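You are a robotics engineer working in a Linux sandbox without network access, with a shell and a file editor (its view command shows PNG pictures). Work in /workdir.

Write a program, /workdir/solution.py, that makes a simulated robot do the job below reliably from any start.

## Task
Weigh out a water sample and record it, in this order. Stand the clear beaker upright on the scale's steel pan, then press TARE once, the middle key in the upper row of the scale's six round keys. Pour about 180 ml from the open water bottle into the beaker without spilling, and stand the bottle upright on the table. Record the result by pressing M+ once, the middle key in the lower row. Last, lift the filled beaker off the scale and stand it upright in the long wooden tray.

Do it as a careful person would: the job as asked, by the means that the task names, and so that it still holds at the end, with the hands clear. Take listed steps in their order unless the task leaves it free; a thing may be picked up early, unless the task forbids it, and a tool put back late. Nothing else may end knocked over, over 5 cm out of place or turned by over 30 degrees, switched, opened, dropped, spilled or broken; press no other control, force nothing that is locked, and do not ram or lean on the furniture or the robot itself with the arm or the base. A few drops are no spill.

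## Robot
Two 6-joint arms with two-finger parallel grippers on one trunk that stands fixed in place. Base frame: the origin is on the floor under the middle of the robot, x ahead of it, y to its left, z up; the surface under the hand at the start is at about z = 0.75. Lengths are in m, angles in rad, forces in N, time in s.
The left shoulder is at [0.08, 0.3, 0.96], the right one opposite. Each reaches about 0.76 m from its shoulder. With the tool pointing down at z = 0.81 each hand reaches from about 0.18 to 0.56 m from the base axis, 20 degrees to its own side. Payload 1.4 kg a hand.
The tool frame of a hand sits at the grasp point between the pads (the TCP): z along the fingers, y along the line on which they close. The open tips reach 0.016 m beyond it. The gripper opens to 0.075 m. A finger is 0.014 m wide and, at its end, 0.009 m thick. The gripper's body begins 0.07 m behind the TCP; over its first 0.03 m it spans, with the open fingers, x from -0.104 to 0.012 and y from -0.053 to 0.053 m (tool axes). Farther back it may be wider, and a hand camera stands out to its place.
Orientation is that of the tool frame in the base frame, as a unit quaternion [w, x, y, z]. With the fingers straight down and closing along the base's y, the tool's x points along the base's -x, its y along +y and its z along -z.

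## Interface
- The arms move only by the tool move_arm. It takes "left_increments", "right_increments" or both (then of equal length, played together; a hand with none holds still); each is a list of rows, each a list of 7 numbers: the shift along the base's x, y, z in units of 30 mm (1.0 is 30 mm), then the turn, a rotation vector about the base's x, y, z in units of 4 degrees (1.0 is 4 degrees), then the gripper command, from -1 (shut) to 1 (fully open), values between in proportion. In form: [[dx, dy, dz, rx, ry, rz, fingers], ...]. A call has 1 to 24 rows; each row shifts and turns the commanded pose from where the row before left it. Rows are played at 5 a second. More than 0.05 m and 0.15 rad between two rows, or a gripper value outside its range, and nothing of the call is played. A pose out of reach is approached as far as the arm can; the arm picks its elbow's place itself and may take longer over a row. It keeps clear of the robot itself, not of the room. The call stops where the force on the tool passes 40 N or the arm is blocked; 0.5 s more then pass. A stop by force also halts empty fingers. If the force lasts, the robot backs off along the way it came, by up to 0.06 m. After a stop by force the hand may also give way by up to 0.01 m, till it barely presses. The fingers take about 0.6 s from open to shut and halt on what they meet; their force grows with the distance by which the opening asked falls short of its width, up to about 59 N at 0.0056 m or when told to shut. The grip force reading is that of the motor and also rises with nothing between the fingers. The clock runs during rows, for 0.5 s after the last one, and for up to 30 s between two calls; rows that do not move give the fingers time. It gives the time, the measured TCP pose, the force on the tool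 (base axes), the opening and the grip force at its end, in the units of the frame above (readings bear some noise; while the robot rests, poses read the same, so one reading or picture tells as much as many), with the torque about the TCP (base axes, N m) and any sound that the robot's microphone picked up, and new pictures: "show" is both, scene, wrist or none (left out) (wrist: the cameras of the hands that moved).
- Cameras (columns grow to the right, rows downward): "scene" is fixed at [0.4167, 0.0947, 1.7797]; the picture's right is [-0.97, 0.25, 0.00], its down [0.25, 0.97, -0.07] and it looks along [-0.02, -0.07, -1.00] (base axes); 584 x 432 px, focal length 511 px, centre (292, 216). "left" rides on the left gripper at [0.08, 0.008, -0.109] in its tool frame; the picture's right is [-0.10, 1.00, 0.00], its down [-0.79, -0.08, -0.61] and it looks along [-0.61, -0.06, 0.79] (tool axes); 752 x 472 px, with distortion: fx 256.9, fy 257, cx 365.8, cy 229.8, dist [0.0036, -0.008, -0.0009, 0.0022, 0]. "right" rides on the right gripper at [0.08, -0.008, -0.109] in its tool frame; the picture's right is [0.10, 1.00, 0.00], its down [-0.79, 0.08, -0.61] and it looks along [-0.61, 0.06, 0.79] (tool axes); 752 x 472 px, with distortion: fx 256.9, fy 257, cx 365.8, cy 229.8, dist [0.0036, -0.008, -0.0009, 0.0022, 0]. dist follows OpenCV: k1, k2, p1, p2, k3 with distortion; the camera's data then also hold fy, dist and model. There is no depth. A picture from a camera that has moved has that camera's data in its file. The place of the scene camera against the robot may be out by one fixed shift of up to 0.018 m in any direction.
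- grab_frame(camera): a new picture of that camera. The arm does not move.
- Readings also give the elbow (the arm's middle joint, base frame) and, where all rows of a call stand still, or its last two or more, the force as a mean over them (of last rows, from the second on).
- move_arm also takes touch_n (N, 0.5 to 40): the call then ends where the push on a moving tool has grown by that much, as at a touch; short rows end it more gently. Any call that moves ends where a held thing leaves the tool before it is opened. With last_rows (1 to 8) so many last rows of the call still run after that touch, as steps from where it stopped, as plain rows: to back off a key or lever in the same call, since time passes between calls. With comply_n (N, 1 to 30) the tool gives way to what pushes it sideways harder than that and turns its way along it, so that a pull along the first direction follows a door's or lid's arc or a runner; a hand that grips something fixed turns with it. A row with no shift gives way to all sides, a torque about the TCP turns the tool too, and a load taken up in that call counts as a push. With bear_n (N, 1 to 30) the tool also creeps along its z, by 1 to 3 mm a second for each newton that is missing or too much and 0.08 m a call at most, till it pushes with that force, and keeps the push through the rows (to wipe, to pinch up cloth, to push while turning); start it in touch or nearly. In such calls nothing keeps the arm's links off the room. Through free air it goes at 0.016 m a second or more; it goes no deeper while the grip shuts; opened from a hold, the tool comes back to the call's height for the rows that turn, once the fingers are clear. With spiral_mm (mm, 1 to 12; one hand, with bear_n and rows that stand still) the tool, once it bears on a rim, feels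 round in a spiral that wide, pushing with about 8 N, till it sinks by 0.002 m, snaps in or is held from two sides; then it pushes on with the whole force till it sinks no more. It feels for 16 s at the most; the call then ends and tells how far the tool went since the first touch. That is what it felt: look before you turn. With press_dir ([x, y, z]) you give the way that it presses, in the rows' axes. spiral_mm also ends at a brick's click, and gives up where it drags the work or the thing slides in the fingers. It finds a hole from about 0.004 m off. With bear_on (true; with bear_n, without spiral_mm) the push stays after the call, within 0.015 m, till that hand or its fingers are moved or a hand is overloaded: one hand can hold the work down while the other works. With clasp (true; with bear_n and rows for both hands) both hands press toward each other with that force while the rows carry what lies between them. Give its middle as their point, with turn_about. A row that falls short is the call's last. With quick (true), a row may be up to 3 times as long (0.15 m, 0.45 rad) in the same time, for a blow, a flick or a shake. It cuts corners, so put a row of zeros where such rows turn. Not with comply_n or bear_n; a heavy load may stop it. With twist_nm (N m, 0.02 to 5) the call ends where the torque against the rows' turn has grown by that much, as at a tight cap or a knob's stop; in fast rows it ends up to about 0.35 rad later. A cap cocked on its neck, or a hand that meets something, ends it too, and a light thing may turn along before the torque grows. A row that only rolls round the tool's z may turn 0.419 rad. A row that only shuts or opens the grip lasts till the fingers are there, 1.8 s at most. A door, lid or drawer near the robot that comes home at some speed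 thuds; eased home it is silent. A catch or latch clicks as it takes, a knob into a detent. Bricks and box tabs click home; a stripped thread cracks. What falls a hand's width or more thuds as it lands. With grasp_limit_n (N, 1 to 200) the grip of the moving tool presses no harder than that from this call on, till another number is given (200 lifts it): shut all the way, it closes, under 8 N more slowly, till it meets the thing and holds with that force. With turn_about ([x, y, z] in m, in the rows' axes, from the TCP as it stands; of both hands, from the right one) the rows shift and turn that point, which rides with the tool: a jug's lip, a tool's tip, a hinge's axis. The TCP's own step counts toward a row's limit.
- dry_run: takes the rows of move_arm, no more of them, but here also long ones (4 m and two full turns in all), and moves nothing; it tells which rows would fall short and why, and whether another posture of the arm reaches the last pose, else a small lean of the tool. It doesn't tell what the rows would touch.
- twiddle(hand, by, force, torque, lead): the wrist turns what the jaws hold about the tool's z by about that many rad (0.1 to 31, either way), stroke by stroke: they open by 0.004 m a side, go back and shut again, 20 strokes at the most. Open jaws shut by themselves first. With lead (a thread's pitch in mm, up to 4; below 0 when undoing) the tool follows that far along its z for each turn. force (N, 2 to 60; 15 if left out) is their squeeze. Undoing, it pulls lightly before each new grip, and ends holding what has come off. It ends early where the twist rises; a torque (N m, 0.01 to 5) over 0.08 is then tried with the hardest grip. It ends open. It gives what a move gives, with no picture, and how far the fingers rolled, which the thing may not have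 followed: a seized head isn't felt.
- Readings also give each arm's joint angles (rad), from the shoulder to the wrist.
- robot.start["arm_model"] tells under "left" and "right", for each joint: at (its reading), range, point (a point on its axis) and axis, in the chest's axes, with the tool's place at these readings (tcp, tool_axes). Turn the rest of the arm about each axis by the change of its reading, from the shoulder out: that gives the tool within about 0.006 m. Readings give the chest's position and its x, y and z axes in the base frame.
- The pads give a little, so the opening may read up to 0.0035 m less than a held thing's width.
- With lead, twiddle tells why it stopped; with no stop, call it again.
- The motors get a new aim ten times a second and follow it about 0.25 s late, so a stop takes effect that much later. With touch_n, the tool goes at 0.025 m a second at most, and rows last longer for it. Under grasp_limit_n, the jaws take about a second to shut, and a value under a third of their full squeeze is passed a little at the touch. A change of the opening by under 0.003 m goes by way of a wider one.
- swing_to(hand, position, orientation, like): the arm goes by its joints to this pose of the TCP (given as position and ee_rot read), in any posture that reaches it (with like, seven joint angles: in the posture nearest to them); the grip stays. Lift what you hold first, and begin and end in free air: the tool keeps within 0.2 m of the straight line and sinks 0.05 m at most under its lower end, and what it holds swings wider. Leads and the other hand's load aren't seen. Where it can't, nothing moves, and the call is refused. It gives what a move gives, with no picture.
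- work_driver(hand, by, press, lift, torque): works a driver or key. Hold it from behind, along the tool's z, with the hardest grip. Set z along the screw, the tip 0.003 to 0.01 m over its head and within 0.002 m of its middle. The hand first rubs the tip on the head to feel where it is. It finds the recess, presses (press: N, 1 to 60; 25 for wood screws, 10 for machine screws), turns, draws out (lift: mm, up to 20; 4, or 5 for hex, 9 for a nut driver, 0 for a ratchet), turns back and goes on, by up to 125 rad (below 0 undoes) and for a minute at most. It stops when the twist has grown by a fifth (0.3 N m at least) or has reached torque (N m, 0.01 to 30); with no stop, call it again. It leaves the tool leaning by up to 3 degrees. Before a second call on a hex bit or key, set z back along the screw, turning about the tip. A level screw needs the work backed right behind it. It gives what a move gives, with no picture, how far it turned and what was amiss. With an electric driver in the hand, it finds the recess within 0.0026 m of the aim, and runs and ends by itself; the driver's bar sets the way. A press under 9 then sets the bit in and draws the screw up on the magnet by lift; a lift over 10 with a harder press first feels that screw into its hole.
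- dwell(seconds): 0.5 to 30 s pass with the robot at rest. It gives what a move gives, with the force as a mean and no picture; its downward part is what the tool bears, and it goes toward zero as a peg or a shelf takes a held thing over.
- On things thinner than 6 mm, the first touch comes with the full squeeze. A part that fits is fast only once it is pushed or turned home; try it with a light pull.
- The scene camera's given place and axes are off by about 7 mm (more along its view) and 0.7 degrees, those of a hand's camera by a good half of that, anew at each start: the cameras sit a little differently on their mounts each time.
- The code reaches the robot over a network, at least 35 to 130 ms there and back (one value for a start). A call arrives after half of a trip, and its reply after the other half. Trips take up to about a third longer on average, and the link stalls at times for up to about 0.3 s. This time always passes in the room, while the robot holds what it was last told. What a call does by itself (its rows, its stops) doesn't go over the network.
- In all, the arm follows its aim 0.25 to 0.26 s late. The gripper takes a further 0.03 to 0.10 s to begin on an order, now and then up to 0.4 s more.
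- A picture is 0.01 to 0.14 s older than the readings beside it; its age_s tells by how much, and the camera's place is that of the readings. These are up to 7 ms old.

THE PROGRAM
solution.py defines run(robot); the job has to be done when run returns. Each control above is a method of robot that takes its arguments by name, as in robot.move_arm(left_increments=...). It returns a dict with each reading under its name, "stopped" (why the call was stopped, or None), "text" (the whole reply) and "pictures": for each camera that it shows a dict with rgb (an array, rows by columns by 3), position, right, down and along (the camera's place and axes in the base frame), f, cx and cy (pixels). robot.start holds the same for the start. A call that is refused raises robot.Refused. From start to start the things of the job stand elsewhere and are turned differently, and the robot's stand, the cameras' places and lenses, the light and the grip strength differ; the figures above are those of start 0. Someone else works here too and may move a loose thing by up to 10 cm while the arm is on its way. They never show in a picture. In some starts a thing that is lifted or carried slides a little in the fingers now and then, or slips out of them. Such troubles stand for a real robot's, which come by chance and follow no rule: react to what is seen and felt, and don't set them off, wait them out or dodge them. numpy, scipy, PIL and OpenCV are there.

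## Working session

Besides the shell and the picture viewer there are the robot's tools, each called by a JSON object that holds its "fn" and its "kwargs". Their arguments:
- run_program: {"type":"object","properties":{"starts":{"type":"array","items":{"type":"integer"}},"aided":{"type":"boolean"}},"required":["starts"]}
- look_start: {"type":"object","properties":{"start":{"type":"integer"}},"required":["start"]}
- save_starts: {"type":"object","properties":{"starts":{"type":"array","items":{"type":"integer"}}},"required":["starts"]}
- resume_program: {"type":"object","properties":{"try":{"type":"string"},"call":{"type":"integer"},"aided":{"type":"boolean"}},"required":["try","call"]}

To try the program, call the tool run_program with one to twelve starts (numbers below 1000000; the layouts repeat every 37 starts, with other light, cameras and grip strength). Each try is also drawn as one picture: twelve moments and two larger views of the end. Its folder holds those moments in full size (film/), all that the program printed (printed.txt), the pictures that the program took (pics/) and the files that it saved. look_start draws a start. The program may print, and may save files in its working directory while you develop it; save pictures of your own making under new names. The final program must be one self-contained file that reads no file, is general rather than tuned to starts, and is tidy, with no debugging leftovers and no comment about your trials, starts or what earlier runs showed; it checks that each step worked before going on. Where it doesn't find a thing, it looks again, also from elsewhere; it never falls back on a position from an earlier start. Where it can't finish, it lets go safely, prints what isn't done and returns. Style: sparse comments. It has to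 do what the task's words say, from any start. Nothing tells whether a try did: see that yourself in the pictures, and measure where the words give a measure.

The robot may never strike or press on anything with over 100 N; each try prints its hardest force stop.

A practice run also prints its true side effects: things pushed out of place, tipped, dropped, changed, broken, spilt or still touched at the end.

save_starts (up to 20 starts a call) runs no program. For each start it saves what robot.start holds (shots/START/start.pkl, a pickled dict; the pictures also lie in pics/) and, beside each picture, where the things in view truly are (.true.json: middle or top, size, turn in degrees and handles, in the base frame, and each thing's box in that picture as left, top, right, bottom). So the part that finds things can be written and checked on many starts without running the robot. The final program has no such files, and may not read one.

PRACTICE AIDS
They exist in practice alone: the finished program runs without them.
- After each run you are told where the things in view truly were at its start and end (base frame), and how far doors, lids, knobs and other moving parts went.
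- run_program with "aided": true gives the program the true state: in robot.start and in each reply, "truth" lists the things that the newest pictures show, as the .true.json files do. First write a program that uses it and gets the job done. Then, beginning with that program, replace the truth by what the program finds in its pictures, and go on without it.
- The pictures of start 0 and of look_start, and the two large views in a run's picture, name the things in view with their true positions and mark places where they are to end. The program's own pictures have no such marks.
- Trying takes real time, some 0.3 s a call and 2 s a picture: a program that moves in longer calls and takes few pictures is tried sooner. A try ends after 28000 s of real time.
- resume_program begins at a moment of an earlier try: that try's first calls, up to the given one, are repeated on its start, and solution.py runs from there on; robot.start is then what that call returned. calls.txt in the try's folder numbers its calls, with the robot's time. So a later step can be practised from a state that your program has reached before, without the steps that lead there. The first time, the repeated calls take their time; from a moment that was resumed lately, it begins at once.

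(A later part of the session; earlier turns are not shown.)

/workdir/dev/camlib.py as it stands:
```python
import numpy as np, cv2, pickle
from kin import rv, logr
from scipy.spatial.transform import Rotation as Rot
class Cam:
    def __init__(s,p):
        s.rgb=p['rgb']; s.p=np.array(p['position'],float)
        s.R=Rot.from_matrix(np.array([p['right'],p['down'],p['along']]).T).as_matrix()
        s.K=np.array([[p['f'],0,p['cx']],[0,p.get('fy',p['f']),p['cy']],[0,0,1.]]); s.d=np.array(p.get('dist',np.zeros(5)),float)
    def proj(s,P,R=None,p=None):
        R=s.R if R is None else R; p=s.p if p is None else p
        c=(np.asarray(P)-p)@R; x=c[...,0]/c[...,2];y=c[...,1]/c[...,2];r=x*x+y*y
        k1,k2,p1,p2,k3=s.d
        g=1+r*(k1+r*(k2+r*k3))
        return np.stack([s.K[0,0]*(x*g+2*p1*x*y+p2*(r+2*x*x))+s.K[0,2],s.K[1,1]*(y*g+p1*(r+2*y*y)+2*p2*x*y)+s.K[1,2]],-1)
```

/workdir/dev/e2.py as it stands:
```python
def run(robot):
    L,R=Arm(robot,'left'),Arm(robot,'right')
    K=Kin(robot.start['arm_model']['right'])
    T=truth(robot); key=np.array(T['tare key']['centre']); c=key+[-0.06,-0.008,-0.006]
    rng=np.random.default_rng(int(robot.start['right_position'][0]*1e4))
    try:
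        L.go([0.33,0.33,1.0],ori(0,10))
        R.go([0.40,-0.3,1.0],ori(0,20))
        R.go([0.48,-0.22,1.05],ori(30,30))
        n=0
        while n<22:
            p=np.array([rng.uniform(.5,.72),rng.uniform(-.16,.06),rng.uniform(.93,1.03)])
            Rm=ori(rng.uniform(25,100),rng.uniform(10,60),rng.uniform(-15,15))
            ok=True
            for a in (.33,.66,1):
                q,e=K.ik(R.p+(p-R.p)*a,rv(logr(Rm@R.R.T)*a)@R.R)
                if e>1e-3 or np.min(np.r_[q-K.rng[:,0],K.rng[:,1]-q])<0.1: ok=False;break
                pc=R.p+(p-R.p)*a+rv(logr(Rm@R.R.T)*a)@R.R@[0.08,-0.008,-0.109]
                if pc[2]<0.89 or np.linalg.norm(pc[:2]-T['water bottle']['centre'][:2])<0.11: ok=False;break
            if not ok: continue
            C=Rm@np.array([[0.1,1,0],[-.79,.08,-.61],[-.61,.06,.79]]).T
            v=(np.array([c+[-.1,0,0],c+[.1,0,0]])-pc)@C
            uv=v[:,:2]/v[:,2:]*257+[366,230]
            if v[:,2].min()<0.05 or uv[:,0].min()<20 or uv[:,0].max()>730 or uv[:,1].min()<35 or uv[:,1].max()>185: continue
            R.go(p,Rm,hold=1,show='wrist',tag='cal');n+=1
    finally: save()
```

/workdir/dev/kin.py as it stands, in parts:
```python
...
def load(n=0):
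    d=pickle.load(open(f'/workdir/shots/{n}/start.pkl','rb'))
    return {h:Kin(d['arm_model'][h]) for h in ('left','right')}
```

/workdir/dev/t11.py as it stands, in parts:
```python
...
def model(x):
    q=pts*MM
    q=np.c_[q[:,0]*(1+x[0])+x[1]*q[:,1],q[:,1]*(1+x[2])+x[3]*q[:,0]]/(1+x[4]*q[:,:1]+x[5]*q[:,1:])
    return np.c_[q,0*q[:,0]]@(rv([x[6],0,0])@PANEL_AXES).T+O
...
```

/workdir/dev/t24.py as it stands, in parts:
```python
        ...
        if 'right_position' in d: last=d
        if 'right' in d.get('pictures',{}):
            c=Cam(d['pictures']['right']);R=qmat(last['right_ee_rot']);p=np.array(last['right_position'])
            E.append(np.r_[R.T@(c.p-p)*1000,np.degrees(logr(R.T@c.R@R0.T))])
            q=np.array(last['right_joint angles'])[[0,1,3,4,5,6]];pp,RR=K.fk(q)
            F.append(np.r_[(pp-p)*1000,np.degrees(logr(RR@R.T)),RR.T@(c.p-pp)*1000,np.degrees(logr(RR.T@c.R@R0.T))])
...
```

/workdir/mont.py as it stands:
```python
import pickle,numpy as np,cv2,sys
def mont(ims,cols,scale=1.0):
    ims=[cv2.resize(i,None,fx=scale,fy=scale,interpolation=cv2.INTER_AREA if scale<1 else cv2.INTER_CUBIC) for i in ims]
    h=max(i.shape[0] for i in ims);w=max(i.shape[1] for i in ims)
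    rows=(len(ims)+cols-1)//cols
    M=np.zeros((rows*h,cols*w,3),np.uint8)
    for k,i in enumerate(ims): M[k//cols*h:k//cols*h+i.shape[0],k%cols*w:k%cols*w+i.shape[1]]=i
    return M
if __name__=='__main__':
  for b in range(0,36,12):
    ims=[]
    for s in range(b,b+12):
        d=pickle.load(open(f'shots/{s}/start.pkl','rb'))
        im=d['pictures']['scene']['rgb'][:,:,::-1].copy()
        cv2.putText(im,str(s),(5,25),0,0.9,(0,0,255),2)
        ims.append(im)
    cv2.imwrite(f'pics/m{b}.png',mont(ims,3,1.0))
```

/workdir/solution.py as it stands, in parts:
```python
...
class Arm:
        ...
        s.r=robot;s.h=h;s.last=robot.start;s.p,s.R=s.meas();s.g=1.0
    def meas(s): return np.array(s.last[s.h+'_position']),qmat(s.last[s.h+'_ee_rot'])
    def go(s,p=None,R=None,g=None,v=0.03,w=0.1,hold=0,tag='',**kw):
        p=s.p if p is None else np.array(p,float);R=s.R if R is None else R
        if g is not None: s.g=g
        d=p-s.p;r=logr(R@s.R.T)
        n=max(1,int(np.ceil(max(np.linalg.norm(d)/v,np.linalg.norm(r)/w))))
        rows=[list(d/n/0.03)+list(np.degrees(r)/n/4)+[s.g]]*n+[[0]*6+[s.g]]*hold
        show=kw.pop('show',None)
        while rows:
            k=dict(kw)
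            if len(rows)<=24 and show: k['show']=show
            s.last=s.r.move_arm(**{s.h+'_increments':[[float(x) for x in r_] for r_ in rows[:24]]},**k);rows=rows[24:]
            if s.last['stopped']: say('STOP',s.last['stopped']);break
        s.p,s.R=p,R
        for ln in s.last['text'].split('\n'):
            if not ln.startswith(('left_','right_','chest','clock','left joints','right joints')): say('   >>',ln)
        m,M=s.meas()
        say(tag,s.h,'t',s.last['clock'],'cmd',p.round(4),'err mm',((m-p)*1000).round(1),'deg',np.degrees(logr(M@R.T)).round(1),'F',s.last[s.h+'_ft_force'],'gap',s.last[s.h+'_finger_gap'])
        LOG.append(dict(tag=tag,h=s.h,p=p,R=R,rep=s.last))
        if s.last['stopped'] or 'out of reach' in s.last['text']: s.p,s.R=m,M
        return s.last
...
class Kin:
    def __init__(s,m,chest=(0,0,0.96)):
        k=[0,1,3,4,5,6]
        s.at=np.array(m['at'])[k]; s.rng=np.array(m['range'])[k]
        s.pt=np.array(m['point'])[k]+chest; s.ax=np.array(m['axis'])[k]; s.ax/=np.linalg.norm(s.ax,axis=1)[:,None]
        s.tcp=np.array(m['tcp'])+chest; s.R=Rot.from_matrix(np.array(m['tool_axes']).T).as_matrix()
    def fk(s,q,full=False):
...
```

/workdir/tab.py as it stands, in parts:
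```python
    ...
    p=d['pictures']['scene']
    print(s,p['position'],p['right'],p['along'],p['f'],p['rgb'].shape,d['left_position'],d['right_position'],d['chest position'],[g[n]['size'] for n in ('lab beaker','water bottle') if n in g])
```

```bash
mkdir -p /workdir/dev/src; cd /workdir/dev/src
cat > 10_arm.py <<'E'
"""Weighs out a water sample on the bench scale and stands it in the wooden tray.

The right hand moves the beaker, presses the keys and reads the display; the left hand pours.
Both arms are calibrated on the scale's printed panel, and all things are found with the hand cameras.
"""
import cv2
import numpy as np
from scipy.spatial.transform import Rotation

X, Y, Z = np.eye(3)
TABLE = 0.75
inv, norm, rad = np.linalg.inv, np.linalg.norm, np.radians


class Failed(Exception):
    """A step that could not be finished."""


class Stopped(Failed):
    """A motion that the robot cut short."""


def turn(vector):
    return cv2.Rodrigues(np.asarray(vector, float))[0]


def turn_vector(R):
    return Rotation.from_matrix(R).as_rotvec()


def frame(R, p):
    T = np.eye(4)
    T[:3, :3], T[:3, 3] = R, p
    return T


def shifted(T, by):
    return frame(T[:3, :3], T[:3, 3] + by)


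def apply(T, points):
    return np.asarray(points) @ T[:3, :3].T + T[:3, 3]


def apart(A, B):
    """Shift and turn that lead from frame A to frame B."""
    return np.r_[B[:3, 3] - A[:3, 3], turn_vector(B[:3, :3] @ A[:3, :3].T)]


def level(heading):
    return np.array([np.cos(rad(heading)), np.sin(rad(heading)), 0.0])


def bearing(vector):
    return np.degrees(np.arctan2(vector[1], vector[0]))


def aim(p, heading, lift, roll=0.0):
    """Tool frame at p; a lift of 0 degrees points the fingers down, 90 along the heading."""
    return frame(turn(Z * rad(heading)) @ turn(-Y * rad(lift)) @ np.diag([-1.0, 1, -1]) @ turn(Z * rad(roll)), p)


def eased(rows):
    s = np.arange(1, rows + 1) / rows
    return s * s * (3 - 2 * s)


class Chain:
    """Kinematics of one arm."""

    def __init__(self, model, chest):
        used = [i for i, axis in enumerate(model["axis"]) if any(axis)]
        self.home = np.array(model["at"])[used]
        self.low, self.high = np.array(model["range"])[used].T
        self.low[2] = 0.25
        self.points = np.array(model["point"])[used] + chest
        self.axes = np.array(model["axis"])[used]
        self.axes /= norm(self.axes, axis=1)[:, None]
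        self.tool = frame(Rotation.from_matrix(np.array(model["tool_axes"]).T).as_matrix(), np.add(model["tcp"], chest))

    def walk(self, q):
        R, p, points, axes = np.eye(3), np.zeros(3), [], []
        for point, axis, angle in zip(self.points, self.axes, q - self.home):
            points.append(R @ point + p)
            axes.append(R @ axis)
            R = R @ turn(axis * angle)
            p = points[-1] - R @ point
        return frame(R, p) @ self.tool, np.array(points), np.array(axes)

    def pose(self, q):
        return self.walk(q)[0]

    def jacobian(self, q, point=(0, 0, 0)):
        T, points, axes = self.walk(q)
        return np.r_[np.cross(axes, apply(T, point) - points).T, axes.T]

    def solve(self, target, q, offset=0.0):
        """Joint angles near q for a tool frame, and how far they miss it."""
        weight = np.array([1, 1, 1, 0.2, 0.2, 0.2])
        for _ in range(30):
            T, points, axes = self.walk(q + offset)
            error = apart(T, target) * weight
            if norm(error) < 3e-5:
                break
            J = np.r_[np.cross(axes, T[:3, 3] - points).T, axes.T] * weight[:, None]
            pull = J.T @ error
            J[:, ((q <= self.low) & (pull < 0)) | ((q >= self.high) & (pull > 0))] = 0
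            step = J.T @ np.linalg.solve(J @ J.T + 1e-5 * np.eye(6), error)
            q = np.clip(q + step * min(1, 0.4 / (np.abs(step).max() + 1e-9)), self.low, self.high)
            if np.abs(step).max() < 1e-5:
                break
        return q, norm(error)


class Arm:
    """Moves one arm in true coordinates, making up for its soft joints, their friction and the load."""

    STIFFNESS = np.array([80, 80, 80, 10, 10, 10.0])
    FRICTION = rad([0.2, 0.6, 0.45, 0.3, 0.35, 0.25])

    def __init__(self, robot, hand):
        self.robot, self.hand = robot, hand
        self.chain = Chain(robot.start["arm_model"][hand], robot.start["chest position"])
        self.shoulder = self.chain.points[0]
        self.q = self.chain.home
        self.read(robot.start)
        self.goal, self.command = self.q.copy(), self.q.copy()
        self.offset, self.way, self.trim = np.zeros((3, 6))
        self.force, self.point = np.zeros((2, 3))
        self.grip = 1.0
        self.given_mount = inv(self.chain.pose(self.q)) @ camera_frame(robot.start["pictures"][hand])
        self.mount = self.given_mount
        self.tips, self.backdrop = None, []

    def read(self, reply):
        w, x, y, z = reply[self.hand + "_ee_rot"]
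        T = frame(Rotation.from_quat([x, y, z, w]).as_matrix(), reply[self.hand + "_position"])
        self.q = self.chain.solve(T, np.delete(reply[self.hand + "_joint angles"], 2))[0]
        self.gap = reply[self.hand + "_finger_gap"]
        self.text = reply["text"]

    @property
    def pose(self):
        return self.chain.pose(self.q + self.offset)

    @property
    def planned(self):
        return self.chain.pose(self.goal + self.offset)

    def room(self, target, seed=None):
        """The least angle that any joint has left at this pose; below 0 where it is out of reach."""
        q, miss = self.chain.solve(target, self.chain.home if seed is None else seed, self.offset)
        return np.minimum(q - self.chain.low, self.chain.high - q).min() if miss < 5e-4 else -10 * miss

    def follow(self, goals, force=None, trim=None, rest=1, **options):
        """Play joint goals, one a row, while the force that the tool exerts goes over to a new value."""
        force = self.force if force is None else np.asarray(force, float)
        trim = self.trim if trim is None else trim
        commands = []
        for s, goal in zip(eased(len(goals)), goals):
            self.way = np.clip(self.way + (goal - self.goal) / rad(0.15), -1, 1)
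            self.goal = goal
            torque = self.chain.jacobian(goal, self.point)[:3].T @ (self.force + s * (force - self.force))
            command = goal + torque / self.STIFFNESS + self.way * self.FRICTION + self.trim + s * (trim - self.trim)
            command = np.clip(command, self.chain.low + 0.005, self.chain.high - 0.005)
            last = commands[-1] if commands else self.command
            step = apart(self.chain.pose(last), self.chain.pose(command))
            parts = 1 + int(max(norm(step[:3]) / 0.045, norm(step[3:]) / 0.135))
            commands += list(np.linspace(last, command, parts + 1)[1:])
        self.force, self.trim = force, trim
        commands += commands[-1:] * rest
        for first in range(0, len(commands), 24):
            self.play(commands[first:first + 24], options)

    def play(self, commands, options):
        poses = [self.chain.pose(q) for q in [self.command] + commands]
        units = np.repeat([0.03, rad(4)], 3)
        rows = [(apart(A, B) / units).tolist() + [self.grip] for A, B in zip(poses, poses[1:])]
        reply = self.robot.move_arm(**{self.hand + "_increments": rows}, **options)
        self.read(reply)
        self.command = commands[-1]
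        trace(self, reply, len(rows))  #dbg
        if reply["stopped"]:
            self.goal, self.command = self.q.copy(), self.q.copy()
            self.way, self.trim, self.force = np.zeros(6), np.zeros(6), np.zeros(3)
            raise Stopped(f"the {self.hand} arm was stopped: {reply['stopped']}")

    def trace(self, targets, **options):
        """Go through these tool frames, one a row."""
        goals = [self.goal]
        for target in targets:
            goals.append(self.chain.solve(target, goals[-1], self.offset)[0])
        self.follow(goals[1:], **options)

    def move(self, target, speed=0.1, **options):
        """Go on a straight line."""
        start = self.planned
        step = apart(start, target)
        rows = 2 + int(5 * max(norm(step[:3]), 0.2 * norm(step[3:])) / speed)
        self.trace([frame(turn(s * step[3:]) @ start[:3, :3], start[:3, 3] + s * step[:3]) for s in eased(rows)], **options)

    def travel(self, target, speed=0.16):
        self.move(target, speed, trim=np.zeros(6))

    def settle(self, target=None, point=(0, 0, 0), within=0.002, rounds=3):
        """Correct the joints until a point of the tool has got to its place."""
        target = self.planned if target is None else target
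        weight = np.array([1, 1, 1, 0.1, 0.1, 0.1])
        for _ in range(rounds):
            error = np.r_[apply(target, point) - apply(self.pose, point), apart(self.pose, target)[3:]]
            if norm(error[:3]) < within:
                break
            J = self.chain.jacobian(self.q + self.offset, point) * weight[:, None]
            self.nudge(J.T @ np.linalg.solve(J @ J.T + 2e-4 * np.eye(6), error * weight))

    def point_at(self, place, point, along, within=0.0007, rounds=3):
        """Use the wrist, the finest part of the arm, to bring a point of the tool onto a line through a place."""
        across = np.eye(3) - np.outer(along, along)
        for _ in range(rounds):
            error = across @ (place - apply(self.pose, point))
            if norm(error) < within:
                break
            J = across @ self.chain.jacobian(self.q + self.offset, point)[:3] * [0, 0, 0, 1, 1, 0]
            self.nudge(J.T @ np.linalg.solve(J @ J.T + 1e-3 * np.eye(3), error))

    def nudge(self, step):
        step = np.clip(step, -0.06, 0.06)
        self.way = np.clip(self.way + step / rad(0.15), -1, 1)
        self.follow([self.goal] * 2, trim=self.trim + step, rest=0)

    def fingers(self, grip, squeeze=200):
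        self.grip = grip
        self.follow([self.goal], rest=4, grasp_limit_n=squeeze)

    def look(self):
        view = View(self, self.robot.grab_frame(camera=self.hand)["pictures"][self.hand])
        if self.gap > 0.073:
            self.backdrop = self.backdrop[-4:] + [view.rgb[..., 1]]
        return view


E
cat > 20_view.py <<'E'
def camera_frame(picture):
    axes = np.array([picture["right"], picture["down"], picture["along"]]).T
    return frame(Rotation.from_matrix(axes).as_matrix(), picture["position"])


def blur(image, sigma):
    return cv2.GaussianBlur(image, (0, 0), sigma, borderType=cv2.BORDER_REPLICATE)


def sample(image, pixels):
    flat = np.nan_to_num(pixels).astype(np.float32).reshape(-1, pixels.shape[-2], 2)
    values = cv2.remap(image, flat, None, cv2.INTER_LINEAR, borderMode=cv2.BORDER_REPLICATE)
    return values.reshape(pixels.shape[:-1] + image.shape[2:])


def outline(corners, spacing):
    """Evenly spaced points along a run of straight edges."""
    corners = np.asarray(corners, float)
    return np.concatenate([np.linspace(a, b, max(1, round(norm(b - a) / spacing)), endpoint=False)
                           for a, b in zip(corners, corners[1:])] + [corners[-1:]])


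class View:
    """A picture of a hand camera; its place follows the arm's calibration."""

    def __init__(self, arm, picture):
        self.arm = arm
        self.rgb = picture["rgb"].astype(np.float32)
        self.q = arm.chain.solve(camera_frame(picture) @ inv(arm.given_mount), arm.q)[0]
        self.gap = arm.gap
        self.focal = np.array([picture["f"], picture.get("fy", picture["f"])])
        self.centre = np.array([picture["cx"], picture["cy"]])
        self.distortion = np.array(picture.get("dist", np.zeros(5)), float)
        keep(self)  #dbg

    @property
    def tool(self):
        return self.arm.chain.pose(self.q + self.arm.offset)

    @property
    def pose(self):
        return self.tool @ self.arm.mount

    def project(self, points, pose=None):
        local = apply(inv(self.pose if pose is None else pose), points)
        depth = np.maximum(local[..., 2], 1e-3)
        x, y = np.clip(local[..., 0] / depth, -2, 2), np.clip(local[..., 1] / depth, -2, 2)
        k1, k2, p1, p2, k3 = self.distortion
        r = np.minimum(x * x + y * y, 4)
        gain = 1 + r * (k1 + r * (k2 + r * k3))
        bent = [x * gain + 2 * p1 * x * y + p2 * (r + 2 * x * x), y * gain + p1 * (r + 2 * y * y) + 2 * p2 * x * y]
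        return np.stack(bent, -1) * self.focal + self.centre

    def ray(self, pixel):
        K = np.array([[self.focal[0], 0, self.centre[0]], [0, self.focal[1], self.centre[1]], [0, 0, 1]])
        x, y = cv2.undistortPoints(np.array([[pixel]], float), K, self.distortion)[0, 0]
        return self.pose[:3, :3] @ [x, y, 1] / norm([x, y, 1])

    def at_height(self, pixel, z):
        eye, ray = self.pose[:3, 3], self.ray(pixel)
        return eye + ray * (z - eye[2]) / ray[2]

    def inside(self, pixels):
        rows, columns = self.rgb.shape[:2]
        return np.all((pixels > 1) & (pixels < [columns - 2, rows - 2]), axis=-1)


FINGER = np.array([[-0.021, 0.0375, 0.002], [-0.009, 0.0375, 0.016], [0.003, 0.0375, 0.016],
                   [0.003, 0.0405, 0.016], [0.003, 0.0445, -0.009], [0.003, 0.050, -0.024]])
OPEN_TIPS = np.array([[0.003, -0.039, 0.016], [0.003, 0.039, 0.016]])


def find_fingertips(view):
    """Pixels of the open fingertips: they stay dark and in place while the room moves behind them."""
    image = blur(np.sqrt(np.max(view.arm.backdrop, axis=0)), 0.7)
    slope = np.dstack(np.gradient(image)[::-1])
    tips = []
    for side, tip in zip((-1, 1), view.project(OPEN_TIPS, view.arm.given_mount)):
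        edge = outline(view.project(FINGER * [1, side, 1], view.arm.given_mount), 1.5)
        outward = np.gradient(edge, axis=0)[:, ::-1] * [side, -side]
        outward /= norm(outward, axis=1)[:, None]
        best = np.zeros(2)
        for reach, step in ((24, 1), (1.5, 0.125)):
            span = np.arange(-reach, reach + step, step)
            shifts = best + np.dstack(np.meshgrid(span, span)).reshape(-1, 2)
            scores = (sample(slope, edge + shifts[:, None]) * outward).sum(-1).mean(-1)
            best = shifts[scores.argmax()]
        if scores.max() < 0.25:
            return None
        tips.append(tip + best)
    return np.array(tips)


E
cat > 30_panel.py <<'E'
# The scale's panel, in mm from the TARE key: u to the right, v up the slope.
SLOPE = rad(38.6)
PANEL_UNIT = np.array([0.001005, 0.00099, 0.001])
PANEL_BOUNDS = (-162, 36, -50, 30)
PANEL_MIDDLE = np.array([-63, -10, 0]) * PANEL_UNIT
PANEL_HEIGHT = TABLE + 0.071
KEYS = np.array([(-17.9, 0), (0, 0), (17.9, 0), (-22.95, -19.1), (-5.05, -19.1), (12.85, -19.1)])
TARE, MEMORY_PLUS = KEYS[1], KEYS[4]


def on_panel(uv):
    uv = np.asarray(uv, float)
    return np.concatenate([uv, 0 * uv[..., :1]], -1) * PANEL_UNIT


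def panel_frame(place, yaw):
    return frame(turn(Z * yaw) @ turn(X * SLOPE), place)


def draw_panel():
    fine = 8
    u0, u1, v0, v1 = PANEL_BOUNDS
    image = np.full(((v1 - v0) * fine, (u1 - u0) * fine, 3), (200, 204, 192), np.uint8)

    def pixels(uv):
        return np.round(((np.array(uv, float) - [u0, v1]) * [fine, -fine] - 0.5) * 16).astype(np.int32)

    def shape(corners, colour):
        cv2.fillPoly(image, [pixels(corners)], colour, cv2.LINE_8, 4)

    def box(left, right, bottom, top, colour):
        shape([(left, bottom), (right, bottom), (right, top), (left, top)], colour)

    box(-74.2, 29.2, -12.8, 26.2, (160, 172, 170))
    shape([(-154.6, -43.8), (29.2, -43.8), (29.2, 16.4), (-19.4, 16.4), (-36.5, -3.5), (-74.8, -3.5),
           (-81.2, -12.8), (-154.6, -12.8)], (42, 47, 50))
    shape([(-15.2, 18.7), (29.2, 18.7), (29.2, 26.2), (-8.8, 26.2)], (42, 47, 50))
    box(-125.7, -36.1, -4.2, 21.4, (40, 22, 26))
    box(-124, -37.8, -2.5, 19.7, (102, 44, 50))
    box(-91, -42, 3, 17, (160, 62, 72))
    shape([(-151.8, 1), (-148.6, -2.2), (-131.4, -2.2), (-128.2, 1), (-128.2, 17.1), (-131.4, 20.3),
           (-148.6, 20.3), (-151.8, 17.1)], (165, 85, 95))
    box(-145, -135, 1, 18.5, (195, 160, 165))
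    box(-56.6, -39.4, -40.7, -10.8, (192, 203, 207))
    box(-54.5, -41.5, -16.5, -12.5, (105, 115, 122))
    box(-121, -79, -9.5, -6, (150, 154, 150))
    for lettering in [(-147, -109, -28.5, -23.5), (-92, -70, -26.5, -21), (-102, -61, -33, -29.5),
                      (-98, -64, -38.5, -35), (-32, 25, -37.3, -34.3), (-74, -42, -9.5, -5.5)]:
        box(*lettering, (95, 101, 101))
    for key in KEYS:
        cv2.circle(image, tuple(pixels(key).tolist()), int(5.4 * fine * 16), (150, 136, 133), -1, cv2.LINE_8, 4)
    return cv2.resize(image, None, fx=1 / fine, fy=1 / fine, interpolation=cv2.INTER_AREA).astype(np.float32)


PANEL = draw_panel()


def panel_grid(step, margin=(0, 0)):
    u0, u1, v0, v1 = PANEL_BOUNDS
    u = np.arange(u0 - margin[0] + step / 2, u1 + margin[0], step)
    v = np.arange(v1 + margin[1] - step / 2, v0 - margin[1], -step)
    return on_panel(np.dstack(np.meshgrid(u, v)))


def guess_panels(view):
    """Panel frames that would explain the reddest spots of the picture as the display."""
    red, green, blue = np.moveaxis(view.rgb, -1, 0)
    redness = blur(np.maximum(red - green - 2 * np.maximum(green - blue, 0), 0), 4)
    for _ in range(3):
        pixel = cv2.minMaxLoc(redness)[3]
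        cv2.circle(redness, pixel, 30, 0, -1)
        if view.ray(pixel)[2] < -0.2:
            for yaw in rad([0, 20, -20]):
                T = panel_frame(view.at_height(pixel, PANEL_HEIGHT + 0.006), yaw)
                yield shifted(T, -T[:3, :3] @ on_panel((-75, 10)))


def search_panel(view, guess, margin, turns):
    """Slide the drawn panel over the picture; gives the match and the panel's frame."""
    def pattern(image):
        image = np.dstack([image[..., 1], image[..., 0] - image[..., 1]])
        return blur(image, 1) - blur(image, 8)

    template = pattern(cv2.resize(PANEL, None, fx=0.5, fy=0.5, interpolation=cv2.INTER_AREA))
    found = []
    for angle in turns:
        R = turn(Z * rad(angle))
        T = guess @ frame(R, PANEL_MIDDLE - R @ PANEL_MIDDLE)
        seen = pattern(sample(view.rgb, view.project(apply(T, panel_grid(2, margin)))))
        _, match, _, (x, y) = cv2.minMaxLoc(cv2.matchTemplate(seen, template, cv2.TM_CCOEFF_NORMED))
        found.append((match, shifted(T, T[:3, :3] @ on_panel((2 * x - margin[0], margin[1] - 2 * y)))))
    return max(found, key=lambda f: f[0])


def align_panel(view, guess, widths=(4, 2, 1, 1)):
    """Fit the panel's whole pose to the picture; gives it with the share of edges that agree and its information."""
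    grid, eye = panel_grid(1), view.pose
    green = np.ascontiguousarray(view.rgb[..., 1])
    prior = np.diag(np.repeat([0.03, 0.08], 3) ** -2.0)
    T = guess
    for width in widths:
        wanted = blur(PANEL[..., 1], width)
        down, right = np.gradient(wanted)
        trust = np.ones_like(wanted)
        for _ in range(8):
            pixels = view.project(apply(T, grid), eye)
            visible = view.inside(pixels).astype(np.float32)
            seen = blur(sample(green, pixels), width)
            weight = visible * trust + 1e-4
            total = blur(weight, 14)
            seen_mean, wanted_mean = blur(weight * seen, 14) / total, blur(weight * wanted, 14) / total
            gain = np.sqrt((blur(weight * (wanted - wanted_mean) ** 2, 14) / total + 50)
                           / (blur(weight * (seen - seen_mean) ** 2, 14) / total + 50))
            error = (seen - seen_mean) * gain + wanted_mean - wanted
            trust = 1 / (1 + blur(error * error, 2) / 400) ** 2
            rays = grid - apply(inv(T), eye[:3, 3])
            slope = np.dstack([right, -down, (down * rays[..., 1] - right * rays[..., 0]) / rays[..., 2]]) * 1000
            J = np.dstack([slope, np.cross(grid - PANEL_MIDDLE, slope)]).reshape(-1, 6)
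            weighted = J.T * (visible * trust).ravel() / (16000 * width)
            information = weighted @ J
            step = -np.linalg.solve(information + prior, weighted @ error.ravel() + prior @ panel_change(guess, T))
            R = turn(step[3:])
            T = T @ frame(R, PANEL_MIDDLE + step[:3] - R @ PANEL_MIDDLE)
            if np.abs(step * np.repeat([1, 0.1], 3)).max() < 3e-5 * width:
                break
    edges = right * right + down * down
    return T, float((visible * trust * edges).sum() / edges.sum()), information


def panel_change(A, B):
    """Shift of the panel's middle and turn from frame A to frame B, in the panel's axes."""
    D = inv(A) @ B
    return np.r_[apply(D, PANEL_MIDDLE) - PANEL_MIDDLE, turn_vector(D[:3, :3])]


class Scale:
    """The scale's place, fitted together with the arms' joint offsets and camera mounts to all sights of its panel."""

    SPREAD = np.r_[rad([1.0, 1.0, 1.0, 2.5, 2.5, 2.5]), [0.003] * 3, rad([0.4] * 3)]

    def __init__(self, arms):
        self.arms, self.sights, self.panel = arms, [], None
        self.state = np.zeros(28)

    def at(self, offset):
        """A place given from the TARE key in the scale's level axes."""
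        return self.state[24:27] + turn(Z * self.state[27]) @ offset

    @property
    def heading(self):
        return np.degrees(self.state[27])

    def see(self, view):
        """Look for the panel in a picture and learn from it; gives the panel's frame there, or None."""
        known = sum(sight[0].arm is view.arm for sight in self.sights)
        margin, turns = ((20, 16), (0,)) if known > 2 else ((70, 50), (-6, 0, 6))
        guesses = [] if self.panel is None else [self.panel]
        guesses += [] if known > 2 else guess_panels(view)
        match, T = max((search_panel(view, guess, margin, turns) for guess in guesses), key=lambda f: f[0], default=(0, None))
        if match < 0.4:
            note('no panel', round(match, 2))  #dbg
            return None
        T, agreement, information = align_panel(view, T)
        if agreement < 0.4:
            note('poor panel', round(match, 2), round(agreement, 2))  #dbg
            return None
        if self.panel is None:
            self.state[24:] = *T[:3, 3], rad(bearing(T[:3, 0]))
        else:  #dbg
            note('panel', view.arm.hand, round(match, 2), round(agreement, 2), 'off', panel_change(self.panel, T) * np.repeat([1000, 57.3], 3))  #dbg
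        noise = 4 * inv(information + np.eye(6)) + np.diag(np.repeat([0.0012, rad(0.25)], 3) ** 2)
        self.sights.append((view, inv(view.pose) @ T, inv(np.linalg.cholesky(noise))))
        self.fit()
        return view.pose @ self.sights[-1][1]

    def adopt(self, state):
        self.panel = panel_frame(state[24:27], state[27])
        for arm, part in zip(self.arms, state[:24].reshape(2, 12)):
            arm.offset, arm.mount = part[:6], arm.given_mount @ frame(turn(part[9:]), part[6:9])

    def errors(self, state):
        self.adopt(state)
        rows = [white @ panel_change(self.panel, view.pose @ local) for view, local, white in self.sights]
        rows += [(arm.tips[0].project(OPEN_TIPS, arm.mount) - arm.tips[1]).ravel() / 0.6 for arm in self.arms if arm.tips]
        return rows + [np.r_[state[:24] / np.tile(self.SPREAD, 2), (state[26] - PANEL_HEIGHT) / 0.003]]

    def fit(self):
        for _ in range(6):
            rows = self.errors(self.state)
            weight = np.concatenate([np.full(len(row), (1 + row @ row / 16) ** -0.35) for row in rows[:-1]] + [np.ones(25)])
            error = np.concatenate(rows)
            J = np.array([np.concatenate(self.errors(self.state + d)) - error for d in 1e-5 * np.eye(28)]).T / 1e-5
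            step = np.linalg.lstsq(J * weight[:, None], -error * weight, rcond=None)[0]
            self.state = self.state + step
            if np.abs(step).max() < 1e-3:
                break
        self.adopt(self.state)


E
cd ..
cat > dbg.py <<'E'


import pickle as _pickle, traceback as _tb, time as _time
np.set_printoptions(precision=2, suppress=True, linewidth=200)
_OUT = []
_LOG = []
_S = dict(truth={}, tag='', clock=0, n=0, job=None, reply=None)


def note(*a):
    if not _OUT: _OUT.append(open('out.txt', 'w') if _S['job'] is not None or _S['n'] else None)
    print(f"[{_S['n']} {_S['clock']:.0f}s]", *a, file=_OUT[0], flush=True)


def tag(t):
    _S['tag'] = t
    note('==', t)


def trace(arm, reply, rows):
    e = apart(arm.planned, arm.pose)
    extra = [ln for ln in reply['text'].split('\n') if not ln.startswith(('left_', 'right_', 'chest', 'clock', 'left joints', 'right joints'))]
    note('  ', arm.hand[0], rows, 'at', (arm.pose[:3, 3] * 1000).round().astype(int), 'err', (e[:3] * 1000).round(1), np.degrees(e[3:]).round(1), 'gap', arm.gap, 'F', reply[arm.hand + '_ft_force'], *extra)


def keep(view):
    if not _S['n']: return
    j = _S['job']
    _LOG.append(dict(n=_S['n'], tag=_S['tag'], hand=view.arm.hand, rgb=view.rgb.astype(np.uint8), q=view.q, gap=view.gap, pose=view.pose, tool=view.tool, focal=view.focal, centre=view.centre,
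                     distortion=view.distortion, truth={k: dict(v) for k, v in _S['truth'].items()}, fresh=[t['name'] for t in _S['reply'].get('truth', [])], state=j.scale.state.copy(), clock=_S['clock'], view=view))


def true_place(name):
    T = _S['truth']
    return _S['job'].scale.at(np.array(T[name]['centre']) - T['tare key']['centre'])


class _Proxy:
    def __init__(s, robot):
        s.robot, s.start, s.Refused = robot, robot.start, robot.Refused
        for t in s.start.get('truth', []): _S['truth'][t['name']] = t

    def __getattr__(s, name):
        def call(**k):
            r = getattr(s.robot, name)(**k)
            _S['n'] += 1
            _S['clock'] = r.get('clock', _S['clock'])
            _S['reply'] = r
            for t in r.get('truth', []): _S['truth'][t['name']] = t
            return r
        return call


_run = run


def run(robot):
    t0 = _time.process_time()
    try:
        _run(_Proxy(robot))
    except Exception:
        note(_tb.format_exc())
        print(_tb.format_exc()[-600:])
    finally:
        for l in _LOG:
            v = l.pop('view')
            l['final_pose'], l['final_state'], l['mount'] = v.pose, _S['job'].scale.state, v.arm.mount
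        _pickle.dump(_LOG, open('log.pkl', 'wb'))
        note('cpu', round(_time.process_time() - t0))
E
cat > build.py <<'E'
import glob,sys,re
src=''.join(open(f).read() for f in sorted(glob.glob('/workdir/dev/src/*.py')))
if 'final' in sys.argv:
    src=''.join(l for l in src.splitlines(True) if '#dbg' not in l).rstrip()+'\n'
else:
    src+=open('/workdir/dev/dbg.py').read()
    for f in sys.argv[1:]: src+='\n'+open('/workdir/dev/'+f).read()
open('/workdir/solution.py','w').write(src)
open('/workdir/dev/sol.py','w').write(src)
compile(src,'s','exec')
E
cat > src/90_job.py <<'E'
def run(robot):
    pass
E
python build.py
cat > t25.py <<'E'
from sol import *
import pickle,time
class Rb: pass
out={'left':[],'right':[]}
for s in range(40):
    rb=Rb();rb.start=pickle.load(open(f'../shots/{s}/start.pkl','rb'))
    for h in out:
        a=Arm(rb,h);v=View(a,rb.start['pictures'][h]);a.backdrop=[v.rgb[...,1]]
        t=find_fingertips(v)
        if t is not None: out[h].append((t-v.project(OPEN_TIPS,a.given_mount)).ravel())
for h in out:
    o=np.array(out[h]);print(h,len(o),np.median(o,0),o.mean(0),o.std(0));print(np.c_[o[:,0]+o[:,2],o[:,1]+o[:,3],o[:,2]-o[:,0],o[:,3]-o[:,1]].T.round(1)*[[.5],[.5],[1],[1]])
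E
python t25.py
```

```text
left 40 [-3.   -4.   -0.5  -2.81] [-2.91 -4.59 -0.7  -4.45] [4.58 5.94 4.48 6.85]
[[ -2.05  -4.6    0.25  -4.55  -5.8    4.     0.75   4.75  -7.05  -0.7   -9.1   -0.3   -0.3   -1.2    3.1   -3.8    1.75  -3.     6.2    3.5  -11.2   -0.6   -6.     1.75  -3.45   0.75  -7.8   -1.45
   -8.6   -6.4   -1.05   0.25   2.1   -1.75  -4.7    4.25  -6.4    2.4   -4.3   -1.75]
 [-11.75   1.05  -9.1   -9.4    6.4    1.6   -0.9  -13.95  -2.8    1.05  -3.05  -3.55  -5.95 -12.75  -1.3   -8.1   -6.9   -2.25 -16.5   -4.75  -0.1    5.3   -7.05   5.75   1.05  -5.95   0.75   7.3
   -2.5   -2.7  -11.05 -10.7  -11.55   1.9  -14.3    0.6  -10.75  -8.9  -15.8    0.8 ]
 [  4.6    2.8    5.8    8.6    4.9    4.    -3.     8.2    3.1   -3.9    1.     1.6   -4.6    5.6   -6.     5.4   -1.5    3.2    4.4    1.2   -4.9    1.8    9.8    3.8    0.9   -0.8    4.9    3.4
    0.     1.8    3.6   -3.     8.5    4.5    1.1    0.2    3.     0.2    2.9    1.  ]
 [ -0.5    2.4   -0.8    0.2    2.    -2.    -0.5   -3.1    1.1    0.1    2.1    0.4    0.4   -0.2   -0.4   -0.5   -2.     0.5   -4.8   -1.2    4.2    0.1    0.4    0.     2.1   -0.4    1.8    2.6
    1.2    2.4    0.9    0.9   -3.1    0.2    0.6   -1.     2.    -1.2   -2.4    1.1 ]]
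right 40 [-1.25 -4.81  1.5  -3.69] [-1.62 -4.55  1.51 -4.88] [5.48 6.08 5.   6.01]
[[ -0.3    6.25  -2.4    4.55   4.5   -5.45   1.8    1.45   4.5   -4.5   -4.4   -3.1  -12.95  -0.95  -6.5   -0.25  -4.7   -1.95   4.75   1.6    6.9    4.25   0.    -6.3    0.75  -7.95   2.5   -8.2
    3.25  -2.75   6.1    0.1    3.55   0.7   -6.7    3.1   -0.45   9.5    6.2    1.  ]
 [ -2.25   4.8    4.3   -7.8  -10.75 -12.4   -8.8    2.05  -0.25  -3.6   -1.05   0.6  -10.5  -11.05  -5.05  -8.6   -7.55  -1.55 -10.05  -2.8   -5.9    2.2   -2.3   -9.7    0.95  -9.05   0.   -12.55
   -8.75  -3.7   -6.2  -18.4    5.55   4.5   -7.55   0.    -7.25 -17.5   -2.5    1.9 ]
 [  2.1   -0.5   -1.2    1.6    2.5    5.4    7.9   -2.4    2.     2.     2.2    1.2   12.9    6.6   10.2    3.2   -0.1   -1.6   -0.5    5.2    0.2    1.2    1.2   -0.6    6.8    8.9    7.     1.1
    5.    -1.     8.2    2.2   -3.9    2.6   -0.6    4.5    1.9    9.2    1.6   10.8 ]
 [ -0.5   -2.4   -0.1   -1.4   -3.2    2.5    0.1   -1.1   -2.5    2.5   -0.6    0.5    5.5    1.6    4.4    1.2    0.4    0.4   -3.4   -1.1   -1.5   -0.9    0.1    0.6    0.1    4.1   -1.2    2.4
   -1.8   -0.6   -2.9   -7.2   -4.1    0.5    0.6   -1.5   -0.2   -2.8   -0.2    0.2 ]]
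```

```bash
cd /workdir/dev; python - <<'E'
import re
f='src/20_view.py';s=open(f).read()
a=s.index('FINGER =');b=s.index('def find_fingertips')
s=s[:a]+'''FINGER = np.array([[-0.018, 0.0375, 0.002], [-0.006, 0.0375, 0.016], [0.006, 0.0375, 0.016],
                   [0.006, 0.0405, 0.016], [0.006, 0.0445, -0.009], [0.006, 0.050, -0.024]])
OPEN_TIPS = np.array([[0.006, -0.039, 0.016], [0.006, 0.039, 0.016]])


'''+s[b:]
open(f,'w').write(s)
E
python build.py; python t25.py | grep -E '^(left|right)'
cat > t26.py <<'E'
from sol import *
import pickle,sys
sys.path.insert(0,'..')
from mont import mont
class Rb: pass
ims=[]
for s in (35,7,33):
    rb=Rb();rb.start=pickle.load(open(f'../shots/{s}/start.pkl','rb'))
    L=[l['rep']['pictures']['right'] for l in pickle.load(open(f'../runs/004_start{s}/log.pkl','rb')) if l['tag']=='cal']
    a=Arm(rb,'right');v=View(a,rb.start['pictures']['right']);a.backdrop=[v.rgb[...,1]]
    t0=find_fingertips(v)
    a.backdrop=[l['rgb'][...,1].astype(np.float32) for l in L[:4]];t=find_fingertips(v);print(t0.ravel(),t.ravel())
    im=cv2.resize(np.max([l['rgb'] for l in L[:4]],0)[:,:,::-1].copy(),None,fx=6,fy=6,interpolation=cv2.INTER_CUBIC)
    for side,tt,t1 in zip((-1,1),t,v.project(OPEN_TIPS,a.given_mount)):
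        e=v.project(FINGER*[1,side,1],a.given_mount)+tt-t1
        cv2.polylines(im,[((e+.5)*6-.5).round().astype(np.int32)],False,(0,255,0),1)
        x,y=(tt*6).astype(int);ims.append(im[y-40:y+330,x-200+side*40:x+200+side*40].copy())
cv2.imwrite('../pics/a.png',mont(ims,4,.8))
E
python t26.py
```

```text
left 40 [-1.69  0.88 -0.81  2.69] [-1.57  0.49 -0.91  1.12] [4.59 6.08 4.45 6.94]
right 40 [-1.06  0.62  0.25  1.5 ] [-1.34  0.8   0.06  0.22] [5.51 6.19 5.05 6.26]
[297.2  196.69 438.2  206.3 ] [297.07 197.07 438.2  206.42]
[301.11 197.47 435.36 208.09] [300.61 198.22 435.36 208.09]
[298.32 199.39 437.22 211.58] [298.07 199.89 437.22 211.71]
```

View /workdir/pics/a.png

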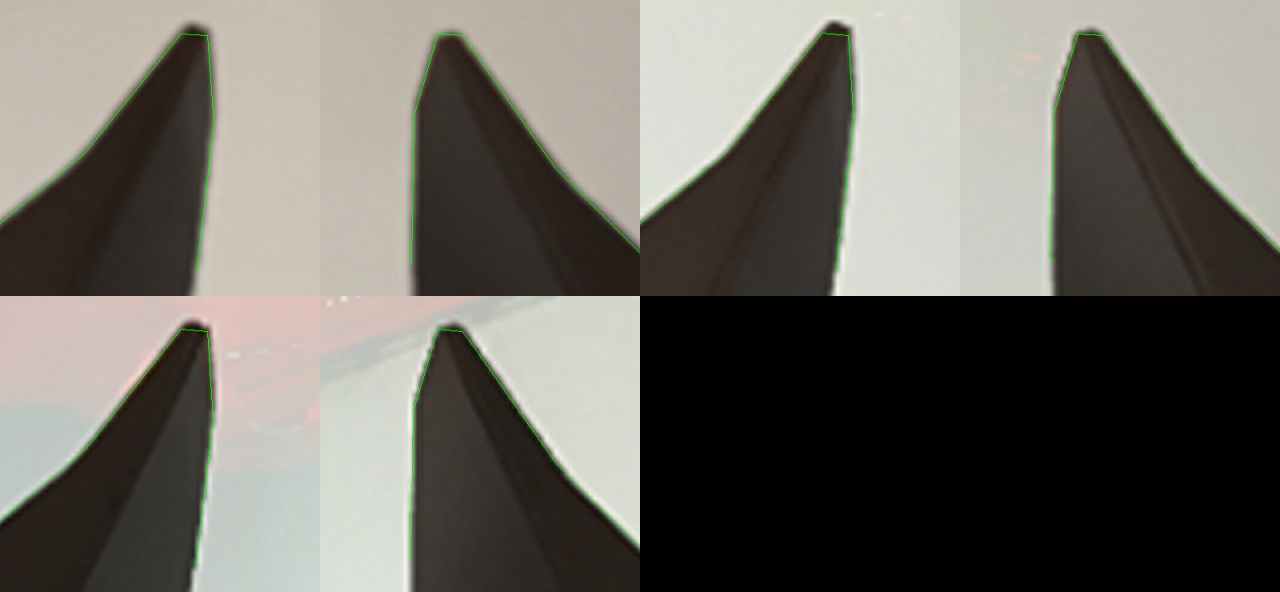

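```bash
cd /workdir/dev; cat > t27.py <<'E'
from sol import *
import pickle,time
class Rb: pass
rb=Rb();rb.start=pickle.load(open(f'../shots/0/start.pkl','rb'))
L,R=Arm(rb,'left'),Arm(rb,'right')
def row(a,p,lifts,dh=0): 
    h=bearing(np.array(p)-a.shoulder)+dh
    return np.array([a.room(aim(p,h,l)) for l in lifts])
lifts=[40,50,55,60,65,70,75,80,85,90]
print(lifts)
for name,p in [('Bfar',(.747,-.061,.822)),('Bfar up',(.747,-.061,.96)),('Bfar+.05',(.79,-.04,.822)),('Bnear',(.515,-.085,.822)),('Bnear pre',(.455,-.11,.84)),('Bnear up',(.515,-.085,.96)),('tray',(.458,-.2,.83)),('tray up',(.458,-.2,.96)),('tray back',(.39,-.21,.87)),
   ('pan far',(.588,.187,.93)),('pan far up',(.588,.187,.96)),('pan far c',(.62,.21,.93)),('pan near',(.538,.177,.93)),('pan mid',(.588,.177,.93))]:
    print(f'{name:10s}',row(R,p,lifts))
for name,p in [('Wnear',(.355,.072,.868)),('Wnear pre',(.305,.113,.885)),('W11',(.404,.116,.868)),('Wfar',(.495,-.092,.868)),('park',(.40,.37,.868)),('park pre',(.335,.355,.885)),('park',(.50,.42,.868)),('park up',(.40,.37,1.01)),('far up',(.495,-.092,1.01))]:
    print(f'{name:10s}',row(L,p,lifts))
t=time.time()
n=np.array([0,np.sin(SLOPE),-np.cos(SLOPE)]);tip=np.array([.006,0,.016])
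for key in [(.6,.047,.821),(.65,.047,.821),(.65,.097,.821),(.7,.047,.821),(.7,.097,.821),(.695,.082,.809)]:
    for roll in (-60,-30,0,30,60):
        best=[]
        for h in range(35,91,5):
            for l in range(40,86,5):
                T=aim(key,h,l,roll);T=shifted(T,-T[:3,:3]@tip)
                loc=T[:3,:3].T@n;cam=apply(T,[.08,-.008,-.109])[2]-.014
                if loc[0]<.1 or cam<.775: continue
                r=R.room(T)
                if r>.15: best.append((round(np.degrees(np.arccos(loc[2]))),h,l,round(r,2),loc.round(2),round(cam,3)))
        print(key,roll,min(best,key=lambda b:b[0]) if best else None)
print(time.time()-t)
E
python t27.py | sed 's/np.float64//g'
```

```text
[40, 50, 55, 60, 65, 70, 75, 80, 85, 90]
Bfar       [-0.57 -0.36 -0.27 -1.28  0.35  0.54  0.66  0.73  0.72  0.68]
Bfar up    [-1.85 -0.52 -0.4  -0.3  -0.22  0.25  0.53  0.68  0.78  0.85]
Bfar+.05   [-2.03 -2.   -2.   -0.48 -0.39 -2.05 -0.24 -0.18 -2.13 -0.09]
Bnear      [ 1.27  1.07  0.98  0.9   0.72  0.54  0.36  0.18  0.01 -0.15]
Bnear pre  [ 0.97  0.78  0.69  0.62  0.55  0.45  0.25  0.04 -0.12 -0.28]
Bnear up   [1.01 1.31 1.2  1.09 1.   0.91 0.83 0.73 0.55 0.36]
tray       [ 0.83  0.65  0.57  0.49  0.43  0.33  0.11 -0.08 -0.23 -0.39]
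tray up    [1.11 0.92 0.82 0.72 0.63 0.54 0.46 0.39 0.33 0.25]
tray back  [ 0.62  0.44  0.35  0.27  0.19  0.12  0.07 -0.04 -0.19 -0.34]
pan far    [-1.82 -1.82 -1.85 -1.91  0.26  0.55  0.71  0.82  0.9   0.84]
pan far up [-0.65 -1.81 -1.83 -1.87 -0.02  0.45  0.64  0.78  0.87  0.91]
pan far c  [-0.89 -0.66 -1.92 -1.93 -1.95 -1.99 -0.12  0.27  0.44  0.53]
pan near   [-1.7  -1.25  0.41  0.67  0.85  0.98  1.08  1.    0.83  0.68]
pan mid    [-1.8  -1.81 -1.84 -0.07  0.41  0.63  0.78  0.88  0.96  0.81]
Wnear      [ 0.73  0.55  0.46  0.38  0.31  0.24  0.19  0.   -0.16 -0.31]
Wnear pre  [ 0.54  0.36  0.27  0.19  0.1   0.03 -0.08 -0.2  -0.3  -0.54]
W11        [ 0.8   0.62  0.53  0.45  0.37  0.31  0.26  0.05 -0.12 -0.28]
Wfar       [0.93 1.23 1.35 1.24 1.07 0.9  0.73 0.56 0.4  0.24]
park       [ 0.63  0.45  0.37  0.28  0.21  0.14  0.09 -0.05 -0.2  -0.35]
park pre   [ 0.45  0.28  0.19  0.11  0.02 -0.1  -0.23 -0.37 -0.5  -0.62]
park       [ 1.1   0.89  0.8   0.72  0.65  0.58  0.43  0.23  0.03 -0.14]
park up    [0.89 0.88 0.78 0.69 0.6  0.51 0.42 0.33 0.25 0.17]
far up     [0.   0.81 0.99 1.14 1.28 1.38 1.21 1.04 0.87 0.7 ]
(0.6, 0.047, 0.821) -60 (22, 85, 60, (0.26), array([0.14, 0.34, 0.93]), (0.843))
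(0.6, 0.047, 0.821) -30 (12, 85, 50, (0.39), array([0.15, 0.15, 0.98]), (0.841))
(0.6, 0.047, 0.821) 0 (15, 70, 45, (0.19), array([0.14, 0.21, 0.97]), (0.843))
(0.6, 0.047, 0.821) 30 (18, 70, 50, (0.24), array([0.3 , 0.07, 0.95]), (0.835))
(0.6, 0.047, 0.821) 60 (21, 60, 45, (0.35), array([0.36, 0.01, 0.93]), (0.864))
(0.65, 0.047, 0.821) -60 (22, 85, 60, (0.22), array([0.14, 0.34, 0.93]), (0.843))
(0.65, 0.047, 0.821) -30 (22, 70, 55, (0.39), array([0.16, 0.34, 0.93]), (0.829))
(0.65, 0.047, 0.821) 0 (26, 70, 60, (0.18), array([0.38, 0.21, 0.9 ]), (0.805))
(0.65, 0.047, 0.821) 30 (30, 55, 55, (0.26), array([0.48, 0.14, 0.87]), (0.823))
(0.65, 0.047, 0.821) 60 (30, 55, 55, (0.25), array([ 0.48, -0.12,  0.87]), (0.843))
(0.65, 0.097, 0.821) -60 (27, 80, 65, (0.48), array([0.13, 0.44, 0.89]), (0.833))
(0.65, 0.097, 0.821) -30 (26, 70, 60, (0.25), array([0.23, 0.38, 0.9 ]), (0.817))
(0.65, 0.097, 0.821) 0 (33, 65, 65, (0.32), array([0.47, 0.26, 0.84]), (0.793))
(0.65, 0.097, 0.821) 30 (35, 60, 65, (0.24), array([0.57, 0.03, 0.82]), (0.798))
(0.65, 0.097, 0.821) 60 (36, 45, 55, (0.24), array([ 0.58, -0.11,  0.81]), (0.843))
(0.7, 0.047, 0.821) -60 (34, 75, 70, (0.33), array([0.12, 0.54, 0.83]), (0.821))
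(0.7, 0.047, 0.821) -30 (35, 60, 65, (0.34), array([0.26, 0.51, 0.82]), (0.805))
(0.7, 0.047, 0.821) 0 (40, 50, 65, (0.28), array([0.51, 0.4 , 0.76]), (0.793))
(0.7, 0.047, 0.821) 30 (43, 45, 65, (0.25), array([0.67, 0.12, 0.73]), (0.798))
(0.7, 0.047, 0.821) 60 (43, 45, 65, (0.24), array([ 0.64, -0.23,  0.73]), (0.82))
(0.7, 0.097, 0.821) -60 (40, 70, 75, (0.31), array([0.12, 0.63, 0.77]), (0.81))
(0.7, 0.097, 0.821) -30 (42, 55, 70, (0.24), array([0.31, 0.59, 0.75]), (0.793))
(0.7, 0.097, 0.821) 0 (50, 40, 70, (0.26), array([0.6 , 0.48, 0.64]), (0.78))
(0.7, 0.097, 0.821) 30 (50, 40, 70, (0.16), array([0.76, 0.12, 0.64]), (0.786))
(0.7, 0.097, 0.821) 60 (50, 40, 70, (0.21), array([ 0.71, -0.28,  0.64]), (0.808))
(0.695, 0.082, 0.809) -60 (38, 75, 75, (0.31), array([0.16, 0.6 , 0.78]), (0.798))
(0.695, 0.082, 0.809) -30 (37, 55, 65, (0.24), array([0.25, 0.56, 0.79]), (0.793))
(0.695, 0.082, 0.809) 0 (46, 40, 65, (0.24), array([0.54, 0.48, 0.69]), (0.781))
(0.695, 0.082, 0.809) 30 (49, 35, 65, (0.3), array([0.74, 0.16, 0.65]), (0.786))
(0.695, 0.082, 0.809) 60 (46, 40, 65, (0.23), array([ 0.68, -0.23,  0.69]), (0.808))
45.13478493690491
```

```bash
cd /workdir/dev; cat > t28.py <<'E'
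from camlib import *
import sys;sys.path.insert(0,'..')
from mont import mont
import json,glob
ims=[]
for s,cam in [(0,'left'),(2,'left'),(3,'left'),(9,'left'),(15,'left'),(24,'left'),(2,'scene'),(3,'scene'),(4,'scene'),(9,'scene'),(15,'scene'),(24,'scene')]:
    d=pickle.load(open(f'../shots/{s}/start.pkl','rb'));c=Cam(d['pictures'][cam])
    S=[t for f in glob.glob(f'../shots/{s}/pics/*.true.json') for t in json.load(open(f))['things'] if t['name']=='bench scale'][0]['centre']
    y,x=np.meshgrid(np.arange(.42,-.1,-.0015),np.arange(.3,-.32,-.0015))
    P=np.dstack([x+S[0],y+S[1],0*x+.75]);m=c.proj(P).astype(np.float32)
    im=cv2.remap(c.rgb,m[...,0],m[...,1],cv2.INTER_LINEAR)[:,:,::-1].copy()
    for q in [(-.14,.22),(.03,.225)]: cv2.circle(im,(int((.42-q[1])/.0015),int((.3-q[0])/.0015)),21,(0,255,0),1)
    cv2.putText(im,f'{s} {cam}',(3,14),0,.5,(0,0,255),1);ims.append(im)
cv2.imwrite('../pics/a.png',mont(ims,6,.75))
E
python t28.py
```

```text
(no output)
```

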